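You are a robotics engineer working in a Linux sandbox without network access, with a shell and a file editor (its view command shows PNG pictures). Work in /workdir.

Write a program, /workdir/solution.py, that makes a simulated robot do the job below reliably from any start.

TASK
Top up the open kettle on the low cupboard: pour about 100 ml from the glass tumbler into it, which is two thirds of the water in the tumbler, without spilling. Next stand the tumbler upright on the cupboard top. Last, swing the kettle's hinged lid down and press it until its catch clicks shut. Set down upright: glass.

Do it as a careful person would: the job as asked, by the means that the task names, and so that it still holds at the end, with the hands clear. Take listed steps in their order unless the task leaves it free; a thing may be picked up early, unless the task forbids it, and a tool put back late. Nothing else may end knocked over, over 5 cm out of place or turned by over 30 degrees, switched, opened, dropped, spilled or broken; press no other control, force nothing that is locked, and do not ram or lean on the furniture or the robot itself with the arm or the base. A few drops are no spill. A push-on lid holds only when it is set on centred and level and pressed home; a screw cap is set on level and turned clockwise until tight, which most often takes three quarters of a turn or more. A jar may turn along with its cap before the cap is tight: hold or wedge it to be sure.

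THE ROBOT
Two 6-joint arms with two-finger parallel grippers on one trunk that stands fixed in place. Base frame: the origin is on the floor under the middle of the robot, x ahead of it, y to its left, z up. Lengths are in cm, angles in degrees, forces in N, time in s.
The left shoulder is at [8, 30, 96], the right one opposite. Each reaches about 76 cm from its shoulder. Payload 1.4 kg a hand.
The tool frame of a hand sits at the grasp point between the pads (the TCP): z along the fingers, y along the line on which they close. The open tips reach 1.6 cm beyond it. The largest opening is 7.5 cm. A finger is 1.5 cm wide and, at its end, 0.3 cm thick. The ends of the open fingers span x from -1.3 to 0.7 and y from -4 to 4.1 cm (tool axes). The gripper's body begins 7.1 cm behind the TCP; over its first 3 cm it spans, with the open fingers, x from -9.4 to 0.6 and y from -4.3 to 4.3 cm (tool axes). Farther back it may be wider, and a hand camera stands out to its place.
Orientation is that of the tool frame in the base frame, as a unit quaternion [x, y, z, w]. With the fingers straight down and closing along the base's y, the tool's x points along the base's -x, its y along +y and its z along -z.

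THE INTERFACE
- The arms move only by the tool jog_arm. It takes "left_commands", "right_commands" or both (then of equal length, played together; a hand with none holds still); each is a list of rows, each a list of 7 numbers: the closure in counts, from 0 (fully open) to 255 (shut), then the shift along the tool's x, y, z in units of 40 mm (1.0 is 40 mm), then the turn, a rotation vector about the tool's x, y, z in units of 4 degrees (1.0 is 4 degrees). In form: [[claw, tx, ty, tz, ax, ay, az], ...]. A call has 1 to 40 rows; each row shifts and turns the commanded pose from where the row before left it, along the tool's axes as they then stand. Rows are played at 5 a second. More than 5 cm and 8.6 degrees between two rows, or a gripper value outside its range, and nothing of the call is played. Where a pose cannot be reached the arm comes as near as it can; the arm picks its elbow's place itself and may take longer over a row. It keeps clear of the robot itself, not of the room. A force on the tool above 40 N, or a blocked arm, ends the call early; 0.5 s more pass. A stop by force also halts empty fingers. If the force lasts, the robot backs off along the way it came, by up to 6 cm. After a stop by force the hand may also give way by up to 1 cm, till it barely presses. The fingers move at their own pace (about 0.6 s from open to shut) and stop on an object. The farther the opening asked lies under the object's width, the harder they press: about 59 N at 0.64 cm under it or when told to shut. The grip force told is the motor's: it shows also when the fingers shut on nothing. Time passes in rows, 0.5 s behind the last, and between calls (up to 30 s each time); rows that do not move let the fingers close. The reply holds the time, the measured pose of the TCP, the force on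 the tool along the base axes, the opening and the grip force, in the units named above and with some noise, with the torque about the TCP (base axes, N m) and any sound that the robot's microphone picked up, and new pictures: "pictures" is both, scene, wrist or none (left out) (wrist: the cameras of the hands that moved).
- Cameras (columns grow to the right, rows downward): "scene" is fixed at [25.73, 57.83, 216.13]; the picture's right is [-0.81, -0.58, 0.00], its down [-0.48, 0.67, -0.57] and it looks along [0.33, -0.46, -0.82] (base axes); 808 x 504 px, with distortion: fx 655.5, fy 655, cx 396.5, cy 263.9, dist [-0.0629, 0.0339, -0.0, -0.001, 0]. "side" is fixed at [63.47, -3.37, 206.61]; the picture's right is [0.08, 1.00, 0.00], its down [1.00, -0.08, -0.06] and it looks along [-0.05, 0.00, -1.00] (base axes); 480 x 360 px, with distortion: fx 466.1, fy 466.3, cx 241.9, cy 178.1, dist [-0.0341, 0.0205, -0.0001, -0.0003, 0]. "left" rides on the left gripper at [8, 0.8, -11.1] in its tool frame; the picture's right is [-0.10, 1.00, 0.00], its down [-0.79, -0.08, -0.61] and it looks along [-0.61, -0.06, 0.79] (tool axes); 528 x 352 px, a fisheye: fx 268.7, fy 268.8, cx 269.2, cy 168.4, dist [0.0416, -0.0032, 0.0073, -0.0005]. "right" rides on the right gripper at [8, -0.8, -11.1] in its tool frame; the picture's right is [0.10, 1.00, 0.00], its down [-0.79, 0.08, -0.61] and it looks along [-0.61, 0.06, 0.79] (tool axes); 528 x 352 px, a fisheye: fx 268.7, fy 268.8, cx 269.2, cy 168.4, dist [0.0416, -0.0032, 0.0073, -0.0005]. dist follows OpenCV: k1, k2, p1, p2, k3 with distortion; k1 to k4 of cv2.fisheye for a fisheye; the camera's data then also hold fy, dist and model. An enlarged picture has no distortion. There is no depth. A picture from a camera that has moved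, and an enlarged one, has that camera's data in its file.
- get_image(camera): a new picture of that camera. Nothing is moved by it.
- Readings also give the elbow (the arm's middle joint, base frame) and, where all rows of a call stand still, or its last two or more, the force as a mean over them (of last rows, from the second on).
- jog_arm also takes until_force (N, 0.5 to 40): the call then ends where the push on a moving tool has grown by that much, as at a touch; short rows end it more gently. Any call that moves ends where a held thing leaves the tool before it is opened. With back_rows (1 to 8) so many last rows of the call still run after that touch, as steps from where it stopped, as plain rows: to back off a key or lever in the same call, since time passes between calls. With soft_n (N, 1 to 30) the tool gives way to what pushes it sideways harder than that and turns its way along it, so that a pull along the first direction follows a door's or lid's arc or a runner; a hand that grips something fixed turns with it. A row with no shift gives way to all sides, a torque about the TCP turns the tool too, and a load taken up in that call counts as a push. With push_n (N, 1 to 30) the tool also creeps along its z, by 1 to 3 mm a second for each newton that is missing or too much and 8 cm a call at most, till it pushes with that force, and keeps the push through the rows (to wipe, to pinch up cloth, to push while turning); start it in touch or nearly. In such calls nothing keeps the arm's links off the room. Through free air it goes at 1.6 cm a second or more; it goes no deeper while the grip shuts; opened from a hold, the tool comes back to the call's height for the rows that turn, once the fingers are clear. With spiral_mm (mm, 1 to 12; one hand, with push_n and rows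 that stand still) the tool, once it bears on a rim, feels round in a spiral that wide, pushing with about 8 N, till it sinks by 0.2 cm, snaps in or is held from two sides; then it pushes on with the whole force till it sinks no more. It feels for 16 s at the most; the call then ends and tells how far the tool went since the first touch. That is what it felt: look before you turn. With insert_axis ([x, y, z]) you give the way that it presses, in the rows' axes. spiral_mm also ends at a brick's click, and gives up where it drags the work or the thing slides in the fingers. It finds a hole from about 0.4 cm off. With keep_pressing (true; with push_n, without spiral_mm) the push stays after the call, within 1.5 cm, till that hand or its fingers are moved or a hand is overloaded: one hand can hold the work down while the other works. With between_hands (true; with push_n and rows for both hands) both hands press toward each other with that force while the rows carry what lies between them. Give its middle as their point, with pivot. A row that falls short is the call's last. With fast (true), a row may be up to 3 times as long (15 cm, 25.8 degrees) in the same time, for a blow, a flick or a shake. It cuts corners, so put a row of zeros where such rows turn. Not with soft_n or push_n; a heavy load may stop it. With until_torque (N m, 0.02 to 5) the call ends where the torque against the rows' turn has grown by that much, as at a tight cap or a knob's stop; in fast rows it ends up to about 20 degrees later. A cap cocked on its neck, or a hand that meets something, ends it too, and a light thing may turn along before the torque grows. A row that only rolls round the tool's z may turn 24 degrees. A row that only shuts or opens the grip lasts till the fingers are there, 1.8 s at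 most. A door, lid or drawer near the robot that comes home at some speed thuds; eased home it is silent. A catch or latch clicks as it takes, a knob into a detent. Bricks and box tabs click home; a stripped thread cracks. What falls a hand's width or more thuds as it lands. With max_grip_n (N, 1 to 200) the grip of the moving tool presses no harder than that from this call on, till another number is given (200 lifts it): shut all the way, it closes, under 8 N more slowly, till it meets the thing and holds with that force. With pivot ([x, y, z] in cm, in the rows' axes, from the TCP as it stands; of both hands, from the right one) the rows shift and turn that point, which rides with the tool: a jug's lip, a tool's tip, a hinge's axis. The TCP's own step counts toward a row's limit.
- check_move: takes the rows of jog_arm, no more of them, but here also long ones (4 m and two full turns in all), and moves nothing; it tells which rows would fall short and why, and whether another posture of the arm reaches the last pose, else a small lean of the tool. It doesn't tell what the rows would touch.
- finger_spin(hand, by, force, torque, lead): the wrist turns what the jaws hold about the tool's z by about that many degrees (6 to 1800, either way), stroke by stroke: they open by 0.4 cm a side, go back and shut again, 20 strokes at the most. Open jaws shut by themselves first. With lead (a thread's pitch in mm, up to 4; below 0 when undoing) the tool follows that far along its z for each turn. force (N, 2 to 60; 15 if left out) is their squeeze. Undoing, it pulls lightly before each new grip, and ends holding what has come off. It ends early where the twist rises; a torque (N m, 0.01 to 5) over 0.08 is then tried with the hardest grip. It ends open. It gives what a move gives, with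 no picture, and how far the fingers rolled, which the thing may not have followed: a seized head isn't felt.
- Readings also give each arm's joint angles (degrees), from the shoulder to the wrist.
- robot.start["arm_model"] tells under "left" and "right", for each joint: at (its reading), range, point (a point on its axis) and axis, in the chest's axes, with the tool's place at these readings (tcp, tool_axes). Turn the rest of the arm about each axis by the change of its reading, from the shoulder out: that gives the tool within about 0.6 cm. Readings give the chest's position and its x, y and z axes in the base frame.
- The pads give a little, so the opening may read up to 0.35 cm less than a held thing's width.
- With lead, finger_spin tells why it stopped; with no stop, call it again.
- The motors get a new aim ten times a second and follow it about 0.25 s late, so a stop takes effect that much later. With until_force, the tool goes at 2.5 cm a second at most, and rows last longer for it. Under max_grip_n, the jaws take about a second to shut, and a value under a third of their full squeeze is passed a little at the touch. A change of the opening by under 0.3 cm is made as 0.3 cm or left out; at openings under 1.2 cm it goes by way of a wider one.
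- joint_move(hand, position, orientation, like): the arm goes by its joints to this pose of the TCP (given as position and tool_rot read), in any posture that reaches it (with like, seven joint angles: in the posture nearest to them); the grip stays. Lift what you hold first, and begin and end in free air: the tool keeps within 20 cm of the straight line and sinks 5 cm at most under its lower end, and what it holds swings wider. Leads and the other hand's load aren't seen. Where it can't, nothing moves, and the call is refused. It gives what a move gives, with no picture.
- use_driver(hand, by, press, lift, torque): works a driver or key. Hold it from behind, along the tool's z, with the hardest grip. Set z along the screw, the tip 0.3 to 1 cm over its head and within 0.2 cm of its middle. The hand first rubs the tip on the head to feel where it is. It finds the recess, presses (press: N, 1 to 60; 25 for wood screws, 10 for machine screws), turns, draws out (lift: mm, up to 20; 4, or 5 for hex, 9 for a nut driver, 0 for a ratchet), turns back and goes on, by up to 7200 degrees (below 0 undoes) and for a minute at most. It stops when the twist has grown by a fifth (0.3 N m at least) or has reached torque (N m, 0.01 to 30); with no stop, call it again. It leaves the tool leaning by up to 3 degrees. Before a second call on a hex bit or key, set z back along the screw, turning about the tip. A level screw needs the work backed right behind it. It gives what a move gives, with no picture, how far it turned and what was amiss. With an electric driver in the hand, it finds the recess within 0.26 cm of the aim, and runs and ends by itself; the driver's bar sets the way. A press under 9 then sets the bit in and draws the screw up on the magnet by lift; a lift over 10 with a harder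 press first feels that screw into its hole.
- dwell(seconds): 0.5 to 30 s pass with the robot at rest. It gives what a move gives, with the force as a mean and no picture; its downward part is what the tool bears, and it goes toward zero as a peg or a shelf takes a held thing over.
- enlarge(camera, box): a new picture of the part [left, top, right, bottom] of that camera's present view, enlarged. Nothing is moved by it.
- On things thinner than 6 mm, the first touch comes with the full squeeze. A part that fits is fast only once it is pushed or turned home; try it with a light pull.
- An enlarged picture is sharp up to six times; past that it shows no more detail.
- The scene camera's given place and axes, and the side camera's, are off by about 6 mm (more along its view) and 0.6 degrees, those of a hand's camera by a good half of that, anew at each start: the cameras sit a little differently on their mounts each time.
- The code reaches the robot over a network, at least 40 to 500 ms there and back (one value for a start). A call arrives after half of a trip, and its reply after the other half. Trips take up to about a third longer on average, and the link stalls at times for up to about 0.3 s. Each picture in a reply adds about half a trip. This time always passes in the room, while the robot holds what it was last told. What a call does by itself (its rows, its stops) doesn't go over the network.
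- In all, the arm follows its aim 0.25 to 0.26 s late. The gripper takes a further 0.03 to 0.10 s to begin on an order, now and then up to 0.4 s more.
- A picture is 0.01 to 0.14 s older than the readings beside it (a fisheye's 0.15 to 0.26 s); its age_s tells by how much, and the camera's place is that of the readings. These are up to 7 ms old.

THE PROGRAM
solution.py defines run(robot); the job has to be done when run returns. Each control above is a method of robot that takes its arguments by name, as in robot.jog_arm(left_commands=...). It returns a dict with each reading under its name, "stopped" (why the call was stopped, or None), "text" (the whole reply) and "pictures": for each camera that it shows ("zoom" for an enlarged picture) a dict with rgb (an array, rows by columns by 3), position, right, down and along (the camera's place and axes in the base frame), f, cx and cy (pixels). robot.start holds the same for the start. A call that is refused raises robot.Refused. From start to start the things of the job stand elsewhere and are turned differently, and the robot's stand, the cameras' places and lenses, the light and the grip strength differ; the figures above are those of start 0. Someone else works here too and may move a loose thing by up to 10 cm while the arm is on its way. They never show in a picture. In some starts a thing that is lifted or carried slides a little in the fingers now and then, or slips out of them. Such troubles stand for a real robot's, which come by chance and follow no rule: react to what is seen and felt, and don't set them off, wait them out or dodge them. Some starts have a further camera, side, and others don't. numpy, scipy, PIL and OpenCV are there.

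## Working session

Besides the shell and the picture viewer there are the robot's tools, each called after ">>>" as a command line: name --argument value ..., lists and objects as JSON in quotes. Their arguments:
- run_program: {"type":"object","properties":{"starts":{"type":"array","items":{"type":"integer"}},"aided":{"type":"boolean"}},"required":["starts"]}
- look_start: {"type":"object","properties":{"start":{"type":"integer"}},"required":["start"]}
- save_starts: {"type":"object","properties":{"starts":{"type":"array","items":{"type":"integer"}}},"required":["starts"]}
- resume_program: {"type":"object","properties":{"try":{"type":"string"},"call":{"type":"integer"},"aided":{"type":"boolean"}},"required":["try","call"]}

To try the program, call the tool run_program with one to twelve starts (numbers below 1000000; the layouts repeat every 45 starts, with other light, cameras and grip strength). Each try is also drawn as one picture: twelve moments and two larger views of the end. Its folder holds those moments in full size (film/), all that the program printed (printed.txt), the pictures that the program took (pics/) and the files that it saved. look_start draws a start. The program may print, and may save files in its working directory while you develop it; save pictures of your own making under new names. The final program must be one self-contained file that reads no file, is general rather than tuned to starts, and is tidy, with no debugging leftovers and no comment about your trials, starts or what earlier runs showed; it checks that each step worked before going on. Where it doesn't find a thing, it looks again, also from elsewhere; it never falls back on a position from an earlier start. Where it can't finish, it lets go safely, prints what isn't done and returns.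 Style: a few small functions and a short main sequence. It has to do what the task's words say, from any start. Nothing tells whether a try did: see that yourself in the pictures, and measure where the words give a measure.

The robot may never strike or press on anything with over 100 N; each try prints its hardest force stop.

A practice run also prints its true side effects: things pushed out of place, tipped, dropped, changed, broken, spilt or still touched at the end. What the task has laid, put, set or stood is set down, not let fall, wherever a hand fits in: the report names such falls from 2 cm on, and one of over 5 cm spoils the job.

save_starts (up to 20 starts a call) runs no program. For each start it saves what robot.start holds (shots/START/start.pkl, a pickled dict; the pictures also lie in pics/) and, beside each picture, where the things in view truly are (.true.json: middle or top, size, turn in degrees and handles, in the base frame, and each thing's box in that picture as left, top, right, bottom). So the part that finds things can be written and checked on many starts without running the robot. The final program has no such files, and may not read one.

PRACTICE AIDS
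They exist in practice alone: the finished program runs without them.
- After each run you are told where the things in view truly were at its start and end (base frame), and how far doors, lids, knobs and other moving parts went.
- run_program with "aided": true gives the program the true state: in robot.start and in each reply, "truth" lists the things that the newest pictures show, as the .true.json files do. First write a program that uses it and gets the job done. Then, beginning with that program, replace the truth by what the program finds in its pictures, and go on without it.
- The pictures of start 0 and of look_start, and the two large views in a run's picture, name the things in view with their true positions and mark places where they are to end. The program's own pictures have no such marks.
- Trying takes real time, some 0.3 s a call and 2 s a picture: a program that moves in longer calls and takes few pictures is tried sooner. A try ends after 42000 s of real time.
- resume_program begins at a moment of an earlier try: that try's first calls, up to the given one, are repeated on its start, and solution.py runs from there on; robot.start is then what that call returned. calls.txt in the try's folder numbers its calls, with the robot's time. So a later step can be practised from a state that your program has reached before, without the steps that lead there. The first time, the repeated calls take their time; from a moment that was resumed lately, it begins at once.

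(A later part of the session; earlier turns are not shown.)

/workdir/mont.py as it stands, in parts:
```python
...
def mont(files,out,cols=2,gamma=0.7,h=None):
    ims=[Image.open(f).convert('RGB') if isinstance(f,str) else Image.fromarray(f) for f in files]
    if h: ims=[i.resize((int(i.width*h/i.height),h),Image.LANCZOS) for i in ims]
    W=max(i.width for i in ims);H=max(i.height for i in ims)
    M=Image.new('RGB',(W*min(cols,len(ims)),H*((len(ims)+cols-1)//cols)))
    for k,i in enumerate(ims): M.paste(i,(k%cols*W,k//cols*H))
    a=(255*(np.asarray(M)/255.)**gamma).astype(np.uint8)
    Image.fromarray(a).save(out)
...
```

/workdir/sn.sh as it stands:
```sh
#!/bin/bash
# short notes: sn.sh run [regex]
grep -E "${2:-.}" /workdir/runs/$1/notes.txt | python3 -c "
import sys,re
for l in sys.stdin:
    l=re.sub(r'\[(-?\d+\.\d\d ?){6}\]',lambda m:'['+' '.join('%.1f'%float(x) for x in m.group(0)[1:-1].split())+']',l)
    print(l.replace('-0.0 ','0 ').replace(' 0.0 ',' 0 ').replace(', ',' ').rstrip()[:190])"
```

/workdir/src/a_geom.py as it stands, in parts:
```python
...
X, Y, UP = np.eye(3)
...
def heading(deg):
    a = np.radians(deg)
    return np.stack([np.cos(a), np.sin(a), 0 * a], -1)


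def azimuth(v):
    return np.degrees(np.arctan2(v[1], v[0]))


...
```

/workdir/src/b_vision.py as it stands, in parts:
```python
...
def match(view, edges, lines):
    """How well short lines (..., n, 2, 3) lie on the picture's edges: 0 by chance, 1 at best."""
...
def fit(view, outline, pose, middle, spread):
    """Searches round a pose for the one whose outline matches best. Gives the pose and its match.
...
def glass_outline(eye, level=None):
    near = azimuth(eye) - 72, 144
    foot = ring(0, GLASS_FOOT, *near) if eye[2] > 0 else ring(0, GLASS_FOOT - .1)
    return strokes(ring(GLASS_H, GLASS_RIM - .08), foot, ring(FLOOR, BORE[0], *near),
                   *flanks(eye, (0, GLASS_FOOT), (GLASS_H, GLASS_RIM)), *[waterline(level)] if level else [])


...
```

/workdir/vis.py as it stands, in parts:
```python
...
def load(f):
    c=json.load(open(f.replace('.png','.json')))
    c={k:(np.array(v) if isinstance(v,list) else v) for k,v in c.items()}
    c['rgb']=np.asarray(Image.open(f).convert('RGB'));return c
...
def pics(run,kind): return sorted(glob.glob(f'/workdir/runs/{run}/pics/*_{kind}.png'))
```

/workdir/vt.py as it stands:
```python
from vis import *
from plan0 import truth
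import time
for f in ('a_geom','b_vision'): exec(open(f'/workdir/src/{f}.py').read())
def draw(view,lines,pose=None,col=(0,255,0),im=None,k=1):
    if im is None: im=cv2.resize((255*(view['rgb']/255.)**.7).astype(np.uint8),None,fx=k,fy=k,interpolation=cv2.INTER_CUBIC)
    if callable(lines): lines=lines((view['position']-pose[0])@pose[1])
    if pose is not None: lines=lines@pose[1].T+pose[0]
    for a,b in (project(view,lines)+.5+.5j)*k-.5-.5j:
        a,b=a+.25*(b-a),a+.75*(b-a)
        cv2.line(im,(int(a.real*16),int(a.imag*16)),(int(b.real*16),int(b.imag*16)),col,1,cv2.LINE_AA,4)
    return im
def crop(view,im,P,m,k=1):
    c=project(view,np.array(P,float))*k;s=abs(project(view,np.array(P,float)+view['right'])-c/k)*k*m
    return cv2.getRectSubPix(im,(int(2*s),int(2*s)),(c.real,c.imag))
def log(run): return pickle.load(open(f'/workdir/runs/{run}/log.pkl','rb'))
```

```bash
cd /workdir && python3 - <<'E'
from vt import *
import re
L=log('015_start14')
for i in range(69,84):
    n,kw,r=L[i]
    if n!='jog_arm': continue
    rows=np.array(kw.get('right_commands') or kw.get('left_commands'))
    print(i,len(rows),(rows[:,1:].sum(0)*4).round(1),r['right_position'],r['right_joint angles'],r['stopped'],[l for l in r['text'].split('\n') if not re.match('(left|right|chest|time)[_ :]',l)])
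# all stops ever
import glob
for f in sorted(glob.glob('runs/*/log.pkl')):
    for i,e in enumerate(pickle.load(open(f,'rb'))):
        if len(e)==3 and isinstance(e[2],dict) and e[2].get('stopped'):
            kw=e[1];rows=kw.get('right_commands') or kw.get('left_commands')
            print(f,i,len(rows),e[2]['stopped'][:70])
E
cat cmdpose.py
```

```text
69 5 [0. 0. 0. 0. 0. 0.] [61.71, 14.12, 85.66] [44.0, 73.0, 0.0, 64.8, -49.2, 114.8, 0.1] None ['stops so far: 1']
71 8 [-2.8  0.1 -7.8  0.3 -0.9  0.6] [54.47, 11.47, 88.06] [47.8, 57.6, 0.0, 94.3, -64.6, 118.9, 0.1] None ['stops so far: 1']
72 25 [  6.9 -44.7 -29.6  28.4  65.4  22.7] [26.63, -34.93, 88.82] [-19.2, -24.4, 0.0, 145.9, 33.8, 82.2, -1.5] None ['stops so far: 1']
75 22 [-13.3  46.1  13.  -18.5 -36.2 -23.3] [26.65, -34.94, 88.84] [-19.3, -24.4, 0.0, 145.8, 33.8, 82.2, -1.5] None ['stops so far: 1']
77 40 [-10.7  23.5  23.1 -14.3 -22.3 -16.6] [50.88, -11.6, 80.62] [23.3, 32.4, 0.0, 120.1, -22.4, 97.3, 16.6] None ['stops so far: 1']
78 11 [-1.1  2.3  3.5 -1.8 -2.8 -2.1] [54.24, -8.65, 80.05] [25.0, 39.7, 0.0, 111.5, -24.6, 97.6, 15.3] None ['stops so far: 1']
79 26 [-13.8  13.    2.9  -1.7  -5.   -6. ] [61.54, 5.11, 91.27] [35.3, 52.4, 0.0, 62.1, 7.1, 105.6, 14.0] None ['stops so far: 1']
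80 18 [-4.5  9.5 -7.7  0.7 -0.8 -1.3] [55.04, 12.9, 99.5] [46.4, 52.8, 0.0, 42.6, 28.0, 115.7, 18.6] None ['stops so far: 1']
81 13 [ 4.1  3.6 -7.4  0.8 -0.5  0.2] [46.09, 14.24, 98.31] [55.2, 39.8, 0.0, 66.6, 21.4, 123.7, 24.2] None ['stops so far: 1']
82 8 [ 4.8 -1.5 -2.2  0.4 -1.4  1.1] [42.23, 11.94, 95.25] [57.9, 30.9, 0.0, 88.9, 7.7, 126.8, 26.9] None ['stops so far: 1']
runs/011_start0/log.pkl 27 4 stopped in row 4 (right hand): the arm was blocked (hand on something 
runs/015_start14/log.pkl 68 3 stopped in row 3 (right hand): the arm was blocked; the commanded pose
runs/015_start14/log.pkl 116 6 stopped in row 6 (right hand): the arm was blocked; the commanded pose
runs/015_start14/log.pkl 207 6 stopped in row 6 (right hand): the arm was blocked; the commanded pose
import pickle,sys,numpy as np
from scipy.spatial.transform import Rotation as Rot
def cmd(run,n,h):
    log=pickle.load(open(f'/workdir/runs/{run}/log.pkl','rb'))
    p=np.array(log[0][2][h+'_position']);R=Rot.from_quat(log[0][2][h+'_tool_rot']).as_matrix()
    for name,kw,r in log[1:n+1]:
        for row in kw.get(h+'_commands',[]):
            p=p+R@np.array(row[1:4])*4;R=R@Rot.from_rotvec(np.array(row[4:])*4,degrees=True).as_matrix()
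    return p,Rot.from_matrix(R).as_quat()
if __name__=='__main__': print([np.round(x,5).tolist() for x in cmd(sys.argv[1],int(sys.argv[2]),sys.argv[3])])
```

```bash
cd /workdir && python3 - <<'E'
from vt import *
import re
L=log('015_start14')
for i in (47,72,75,76,77):
    n,kw,r=L[i]
    print(i,n,list(kw),r.get('time'))
print(L[75][2]['text'][:1500])
E
sed -n '73,80p' runs/015_start14/calls.txt | cut -c1-200
```

```text
47 jog_arm ['right_commands'] 95.2
72 jog_arm ['right_commands'] 139.9
75 jog_arm ['right_commands'] 144.7
76 enlarge ['camera', 'box'] None
77 jog_arm ['right_commands'] 154.7
time: 144.7
left_position: [26.17, 36.23, 87.47]
left_tool_rot: [-0.133, 0.976, 0.017, 0.169]
left_contact_force: [0.6, -0.8, 0.4]
left_ft_torque: [-0.03, 0.0, 0.0]
left_grip_width: 7.5
left_gripper_force: 0.0
left_joint angles: [-17.8, -18.0, 0.0, 144.0, 34.4, 88.6, -2.0]
left_elbow: [0.09, 28.11, 121.08]
right_position: [26.65, -34.94, 88.84]
right_tool_rot: [0.136, 0.965, 0.027, 0.223]
right_contact_force: [-1.7, 2.0, -1.0]
right_ft_torque: [-0.08, -0.04, -0.08]
right_grip_width: 7.47
right_gripper_force: 0.2
right_joint angles: [-19.3, -24.4, 0.0, 145.8, 33.8, 82.2, -1.5]
right_elbow: [-2.4, -27.1, 119.99]
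right hand out of reach, approached as far as the arm can: row 1 (row 1: the arm would meet the robot's body; short by 0.3 cm and 0.0 degrees)
right joints allow a turn about the tool's z of: [130.0, -130.0]
chest position: [-0.0, -0.01, 96.01]
chest axes: [[1.0, 0.0, 0.0], [0.0, 1.0, 0.0], [0.0, 0.0, 1.0]]
stops so far: 1
73 140.4 s enlarge
74 141.5 s enlarge
75 144.7 s jog_arm
76 145.2 s enlarge
77 154.7 s jog_arm
78 157.9 s jog_arm
79 164.2 s jog_arm
80 168.8 s jog_arm
```

```bash
cd /workdir && ./sn.sh 015_start24 | head -24; python3 - <<'E'
from vt import *
import re
L=log('015_start24')
for i,(n,kw,r) in enumerate(L):
    if n!='jog_arm': continue
    t=[l[:200] for l in r['text'].split('\n') if 'out of reach' in l]
    if t: print(i,r['left_position'],r['left_joint angles'],t)
print(L[0][2]['arm_model']['left'])
E
```

```text
3 front scene 0.57 [58.46 -2.19 80.00] [0.25 0.57 0.57 0.57 0.57]
7 search kettle scene 0.68 [65.94 -5.01 80.00]
11 search tumbler scene 0.69 [72.87 15.87 80.00]
11 room [72.87 15.87 80.00] 6.28 149.24 -6.86
15 look left 0.58 [0.66 1.82 -1.36] [0.14 -0.90]
21 look left 0.48 [1.14 0.16 -0.03] [0.48 -1.48]
24 look left 0.41 [0.22 0.16 0.04] [1.20 -1.96]
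32 at l t 44.00 miss [0.8 -0.4 -1.3 0.1 2.1 -0.1] trim [6.2 -2.6 3.5 -0.3 -3.3 0.9] p [74.11 18.24 85.87] true [74.3 17.8 85.0] 0 left hand out of reach approached as far as the arm can: ro
36 lift l t 49.00 miss [1.5 -0.7 0.6 -0.4 -0.2 -0.8] trim [6.2 -2.6 3.5 -0.3 -3.3 0.9] est [73.44 18.55 85.47] 0.46 true [73.6 18.4 85.6] 2 w 6.73 left hand out of reach approached as far as
42 lifted l t 54.10 miss [2.0 -0.6 3.3 -0.6 -2.6 -0.8] trim [12.1 -5.0 8.3 -2.3 -5.2 -2.8] est [72.91 18.48 82.80] 2.69 true [73.2 18.4 85.5] 2 w 6.73 left hand out of reach approached as fa
55 over l t 71.70 miss [-0.2 0.1 -0.1 0 0.7 0.3] trim [12.2 -4.5 5.7 -0.6 0.5 -3.1] est [64.42 16.90 84.72] 0.71 true [63.6 16.4 85.1] 2 w 6.73
57 down l t 76.10 miss [5.1 -1.2 -0.3 0.6 7.2 -3.6] trim [6.2 -2.6 3.5 -0.3 -3.3 0.9] est [59.13 18.18 84.37] 7.21 true [58.5 17.9 85.1] 9 w 6.73
59 open l t 78.10 miss [7.5 -1.9 2.9 -1.5 -0.2 -3.1] trim [6.2 -2.6 3.5 -0.3 -3.3 0.9] p [56.68 18.82 81.65] true [58.7 17.7 84.9] 6
62 search kettle scene 0.69 [68.11 -3.01 80.00]
63 search tumbler scene 0.48 [59.58 17.69 80.00]
63 room [59.58 17.69 80.00] 6.13 144.74 2.14
68 look right 0.48 [-0.97 -0.22 -1.02] [-4.37 0.64]
73 look right 0.41 [1.01 0.09 0.21] [-0.95 -0.11]
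76 look right 0.39 [0.30 -0.24 0.39] [-0.56 0.36]
80 at r t 108.10 miss [-0.1 -0.1 0 0.4 -0.4 0.2] trim [0.0 0 -0.7 -0.7 0.3 0.0] p [59.33 17.34 82.44] true [58.7 17.7 84.9] 6
84 lift r t 113.30 miss [0.1 0.2 1.8 0.9 -0.7 0.0] trim [0.0 0 -0.7 -0.7 0.3 0.0] est [59.29 17.24 84.11] 1.14 true [58.5 17.5 84.9] 5 w 6.44
89 lifted r t 117.90 miss [0.0 -0.1 0 0.3 -0.1 -0.1] trim [0.1 0.3 2.5 2.0 -2.3 0.2] est [59.33 17.56 85.86] 0.30 true [58.6 17.6 86.6] 6 w 6.44
91 held 0.54 [-0.26 -0.07 0.17] [-0.00 0.11 -0.57] 2.83
91 way 60 110 [-2.50 0.00 4.50]
26 [72.72, 18.71, 82.41] [3.8, 83.2, 0.0, 16.9, 32.7, 59.7, -24.6] ['left hand out of reach, approached as far as the arm can: row 5 (row 5: the arm is stretched; short by 0.6 cm and 0.0 degrees)']
27 [73.31, 18.63, 83.23] [3.9, 83.1, 0.0, 16.1, 31.6, 60.0, -24.5] ['left hand out of reach, approached as far as the arm can: row 2 (row 2: the arm is stretched; short by 0.6 cm and 0.0 degrees)']
28 [73.83, 18.33, 84.94] [4.1, 81.9, 0.0, 16.2, 30.5, 60.0, -24.4] ['left hand out of reach, approached as far as the arm can: row 2 (row 2: the arm is stretched; short by 0.7 cm and 0.0 degrees)']
29 [73.27, 18.32, 83.27] [4.2, 83.3, 0.0, 15.7, 31.7, 60.0, -24.4] ['left hand out of reach, approached as far as the arm can: row 2 (row 2: the arm is stretched; short by 0.7 cm and 0.0 degrees)']
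30 [73.29, 18.29, 83.3] [4.2, 83.9, 0.0, 14.4, 32.3, 60.0, -24.4] ['left hand out of reach, approached as far as the arm can: row 2 (row 2: the arm is stretched; short by 0.8 cm and 0.0 degrees)']
31 [74.11, 18.24, 85.87] [4.2, 81.7, 0.0, 15.2, 30.4, 60.0, -24.3] ['left hand out of reach, approached as far as the arm can: row 2 (row 2: the arm is stretched; short by 0.8 cm and 0.0 degrees)']
34 [73.9, 18.54, 85.45] [4.2, 80.6, 0.0, 17.6, 30.3, 61.2, -24.0] ['left hand out of reach, approached as far as the arm can: row 6 (row 6: the arm is stretched; short by 0.4 cm and 0.0 degrees)']
35 [73.44, 18.55, 85.97] [4.2, 79.8, 0.0, 17.3, 32.4, 61.2, -24.0] ['left hand out of reach, approached as far as the arm can: row 3 (row 3: the arm is stretched; short by 0.5 cm and 0.0 degrees)']
37 [73.44, 18.54, 85.98] [4.3, 79.9, 0.0, 17.2, 32.4, 61.2, -24.0] ['left hand out of reach, approached as far as the arm can: row 1 (row 1: the arm is stretched; short by 0.3 cm and 0.0 degrees)']
38 [73.24, 18.48, 84.84] [4.3, 81.1, 0.0, 16.6, 32.8, 61.2, -23.9] ['left hand out of reach, approached as far as the arm can: row 2 (row 2: the arm is stretched; short by 0.9 cm and 1.0 degrees)']
39 [74.03, 18.43, 86.52] [4.3, 80.6, 0.0, 15.7, 31.3, 61.2, -23.9] ['left hand out of reach, approached as far as the arm can: row 2 (row 2: the arm is stretched; short by 0.8 cm and 0.0 degrees)']
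40 [73.03, 18.46, 83.5] [4.3, 83.2, 0.0, 14.8, 33.6, 61.1, -23.9] ['left hand out of reach, approached as far as the arm can: row 2 (row 2: the arm is stretched; short by 0.5 cm and 1.0 degrees)']
41 [72.93, 18.47, 83.3] [4.3, 82.4, 0.0, 16.6, 32.9, 61.2, -23.9] ['left hand out of reach, approached as far as the arm can: row 2 (row 2: the arm is stretched; short by 0.8 cm and 1.0 degrees)']
61 [27.19, 31.01, 86.5] [2.6, -26.8, 0.0, 154.1, 23.5, 99.4, 9.6] ["left hand out of reach, approached as far as the arm can: row 11 (row 11: the arm would meet the robot's body; short by 3.1 cm and 4.0 degrees)"]
117 [27.0, 31.02, 86.36] [2.6, -26.9, 0.0, 154.4, 23.6, 99.3, 9.6] ["right hand out of reach, approached as far as the arm can: row 22 (row 22: the arm would meet the robot's body; short by 0.5 cm and 1.0 degrees)"]
{'at': [-0.25, 26.38, 0.0, 92.27, 62.16, 90.31, -0.38], 'range': [[-148.0, 173.0], [-88.0, 118.0], [0.0, 0.0], [2.0, 175.0], [-88.0, 88.0], [2.0, 178.0], [-118.0, 118.0]], 'point': [[6.0, 30.0, -4.09], [8.0, 30.01, 0.0], [8.0, 30.01, 0.0], [19.73, 30.06, 23.65], [44.11, 30.17, 17.17], [47.95, 30.19, 9.71], [43.95, 30.19, 6.24]], 'axis': [[0.0, 0.0, -1.0], [-0.0044, 1.0, 0.0], [0.0, 0.0, 0.0], [-0.0044, 1.0, 0.0], [-0.0044, 1.0, 0.0], [0.9999, 0.0044, -0.0142], [0.0142, -0.0053, 0.9999]], 'slides': [False, False, False, False, False, False, False], 'tcp': [39.37, 30.27, -6.8], 'tool_axes': [[-0.9999, 0.0022, 0.0142], [0.0023, 1.0, 0.0053], [-0.0142, 0.0053, -0.9999]]}
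```

```bash
cd /workdir; for r in 015_start0 015_start6 015_start24; do ./sn.sh $r "held|by " | cut -c1-170; done; python3 - <<'E'
from vt import *
ims=[]
for run in ('015_start0','015_start6','015_start24'):
    L=log(run); Z=pics(run,'zoom'); k=0; idx=[]
    for i,(n,kw,r) in enumerate(L):
        if n=='enlarge':
            if kw['camera']=='right' and r is not None: idx.append((i,k))
            k+=1
    print(run,idx,len(Z))
    ims+= [Z[k] for i,k in idx[-3:-1]]
mont(ims,'pics/m.png',3,.7,520)
E
```

```text
71 held 0.56 [0.21 0.02 -0.67] [0.00 1.73 -0.06] 8.14
77 by r t 124.00 miss [0.0 0 -0.2 -0.3 0.2 0.1] trim [0.1 -0.1 -0.5 -0.2 0.2 0.1] est [64.64 -23.82 109.56] 0.37 true [64.1 -23.7 110.1] 8 w 6.36
78 held 0.54 [-0.29 0.01 0.38] [0.01 -5.08 0.53] 7.03
82 held 0.56 [-0.08 0.02 0.06] [0.02 -0.82 -0.17] 6.19
71 held 0.44 [0.33 -0.01 0.07] [0.00 -0.12 -0.61] 2.74
77 by r t 123.20 miss [0.1 0 -0.1 0.2 0.1 0.1] trim [0.1 0.2 -0.6 -0.2 0.1 0.4] est [65.45 -20.78 108.42] 0.20 true [65.1 -20.4 109.0] 1 w 6.46
78 held 0.45 [-0.02 -0.04 0.12] [-0.00 -0.18 0.12] 6.49
82 held 0.44 [-0.03 0.02 -0.05] [0.00 0.24 0.27] 7.99
91 held 0.54 [-0.26 -0.07 0.17] [-0.00 0.11 -0.57] 2.83
98 by r t 132.10 miss [0.0 0.1 0 0.2 0.1 -0.5] trim [0.1 -0.1 -0.6 -0.4 0.2 -0.3] est [71.20 -12.60 109.36] 0.25 true [70.3 -12.1 110.0] 5 w 6.37
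99 held 0.51 [0.01 0.13 0.09] [0.01 1.16 1.54] 5.17
103 held 0.49 [-0.31 0.01 0.20] [0.07 -3.98 0.29] 6.55
015_start0 [(48, 16), (51, 17), (55, 18), (71, 19), (78, 20), (82, 21)] 23
015_start6 [(48, 16), (52, 17), (54, 18), (71, 19), (78, 20), (82, 21)] 23
015_start24 [(68, 16), (73, 17), (76, 18), (91, 19), (99, 20), (103, 21)] 23
```

View /workdir/pics/m.png

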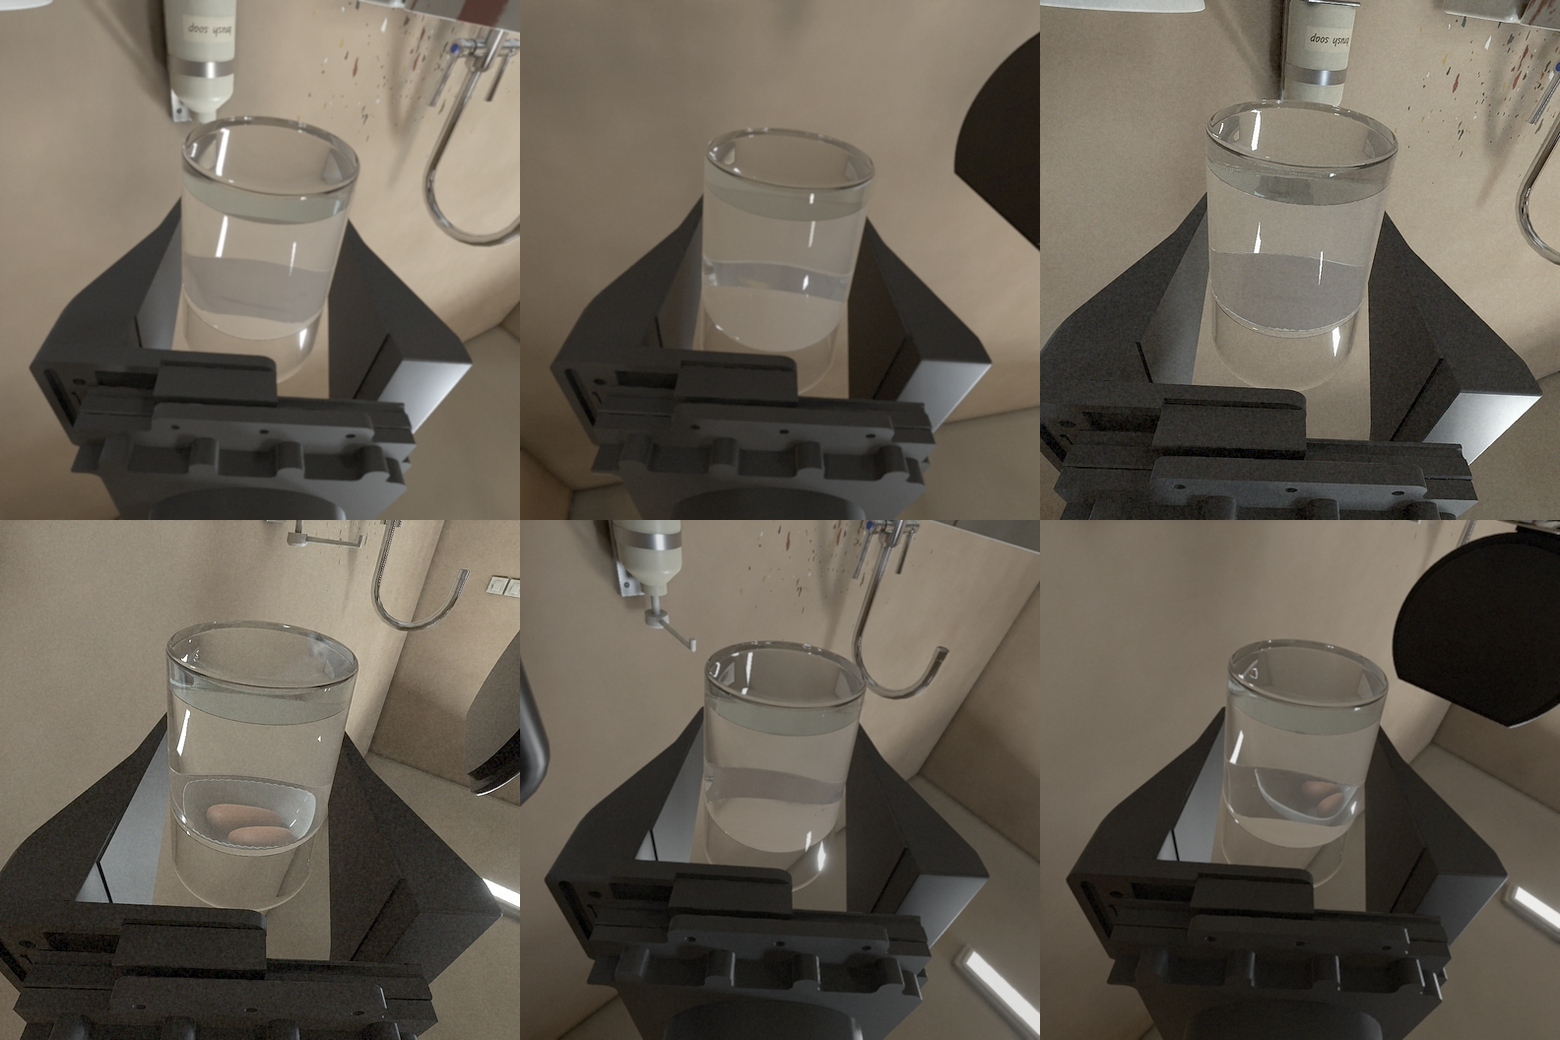

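```bash
cd /workdir; cat > t2.py <<'E'
from vt import *
from multiprocessing import Pool
def zooms(run):
    L=log(run); Z=pics(run,'zoom'); k=0; out=[]
    for i,(n,kw,r) in enumerate(L):
        if n=='enlarge': out.append((i,kw['camera'],Z[k],r)); k+=1
    return out
def one(a):
    run,i,cam,f,r=a
    v=load(f); L=log(run)
    j=max(k for k in range(i) if L[k][0]=='jog_arm'); rr=L[j][2]
    if rr[cam+'_grip_width']<7.2: return None
    p=np.array(rr[cam+'_position']);R=Rot.from_quat(rr[cam+'_tool_rot']).as_matrix()
    k=max(k for k in range(i+1) if any(t['name']=='brush glass' for t in L[k][2].get('truth') or []))
    g=np.array([t for t in L[k][2]['truth'] if t['name']=='brush glass'][0]['centre'])-5*UP
    o=lambda e: glass_outline(e,6.4)
    (g2,R2),s=fit(v,o,(g,np.eye(3)),5,[4.5,4.5,3,6,6,0])
    h=heading(azimuth(R[:,2]));l=np.cross(UP,h)
    fs=[fit(v,o,(g2+d,R2),5,[1.8,1.8,1.5,3,3,0])[1] for d in (6*l,-6*l,6*h,-5*h,4*l+4*h,-4*l+4*h)]
    return f'{run[-7:]} {i} {cam} d{np.linalg.norm(g2+5.5*UP-p):.0f} true {s:.2f} false {np.round(fs,2)}'
if __name__=='__main__':
    A=[(run,*z) for run in ('015_start0','015_start6','015_start14') for z in zooms(run) if z[1] in('left','right')][:24]
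    print('\n'.join(x for x in Pool(2).map(one,A) if x))
E
python3 t2.py
```

```text
_start0 15 left d21 true 0.50 false [0.15 0.12 0.38 0.49 0.16 0.38]
_start0 17 left d8 true 0.48 false [0.09 0.27 0.35 0.21 0.29 0.35]
_start0 20 left d4 true 0.41 false [0.17 0.29 0.33 0.24 0.23 0.33]
_start0 48 right d18 true 0.50 false [0.28 0.17 0.37 0.3  0.14 0.49]
_start0 51 right d9 true 0.42 false [0.28 0.21 0.29 0.2  0.23 0.42]
_start0 55 right d3 true 0.42 false [0.17 0.15 0.23 0.21 0.17 0.33]
_start6 15 left d18 true 0.44 false [0.2  0.2  0.31 0.44 0.16 0.08]
_start6 17 left d8 true 0.40 false [0.2  0.3  0.25 0.18 0.12 0.14]
_start6 20 left d3 true 0.37 false [0.14 0.22 0.2  0.17 0.06 0.12]
_start6 48 right d16 true 0.44 false [0.19 0.15 0.28 0.21 0.08 0.06]
_start6 52 right d7 true 0.26 false [0.1  0.16 0.11 0.16 0.13 0.14]
_start6 54 right d2 true 0.25 false [0.13 0.11 0.27 0.12 0.12 0.16]
start14 16 left d16 true 0.42 false [0.09 0.13 0.28 0.22 0.09 0.14]
start14 19 left d9 true 0.33 false [0.11 0.22 0.15 0.2  0.08 0.16]
start14 22 left d4 true 0.29 false [0.13 0.2  0.14 0.13 0.08 0.08]
start14 50 right d18 true 0.46 false [0.34 0.34 0.4  0.29 0.37 0.16]
start14 53 right d8 true 0.36 false [0.24 0.16 0.24 0.18 0.25 0.17]
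start14 56 right d5 true 0.32 false [0.23 0.18 0.26 0.19 0.2  0.26]
```

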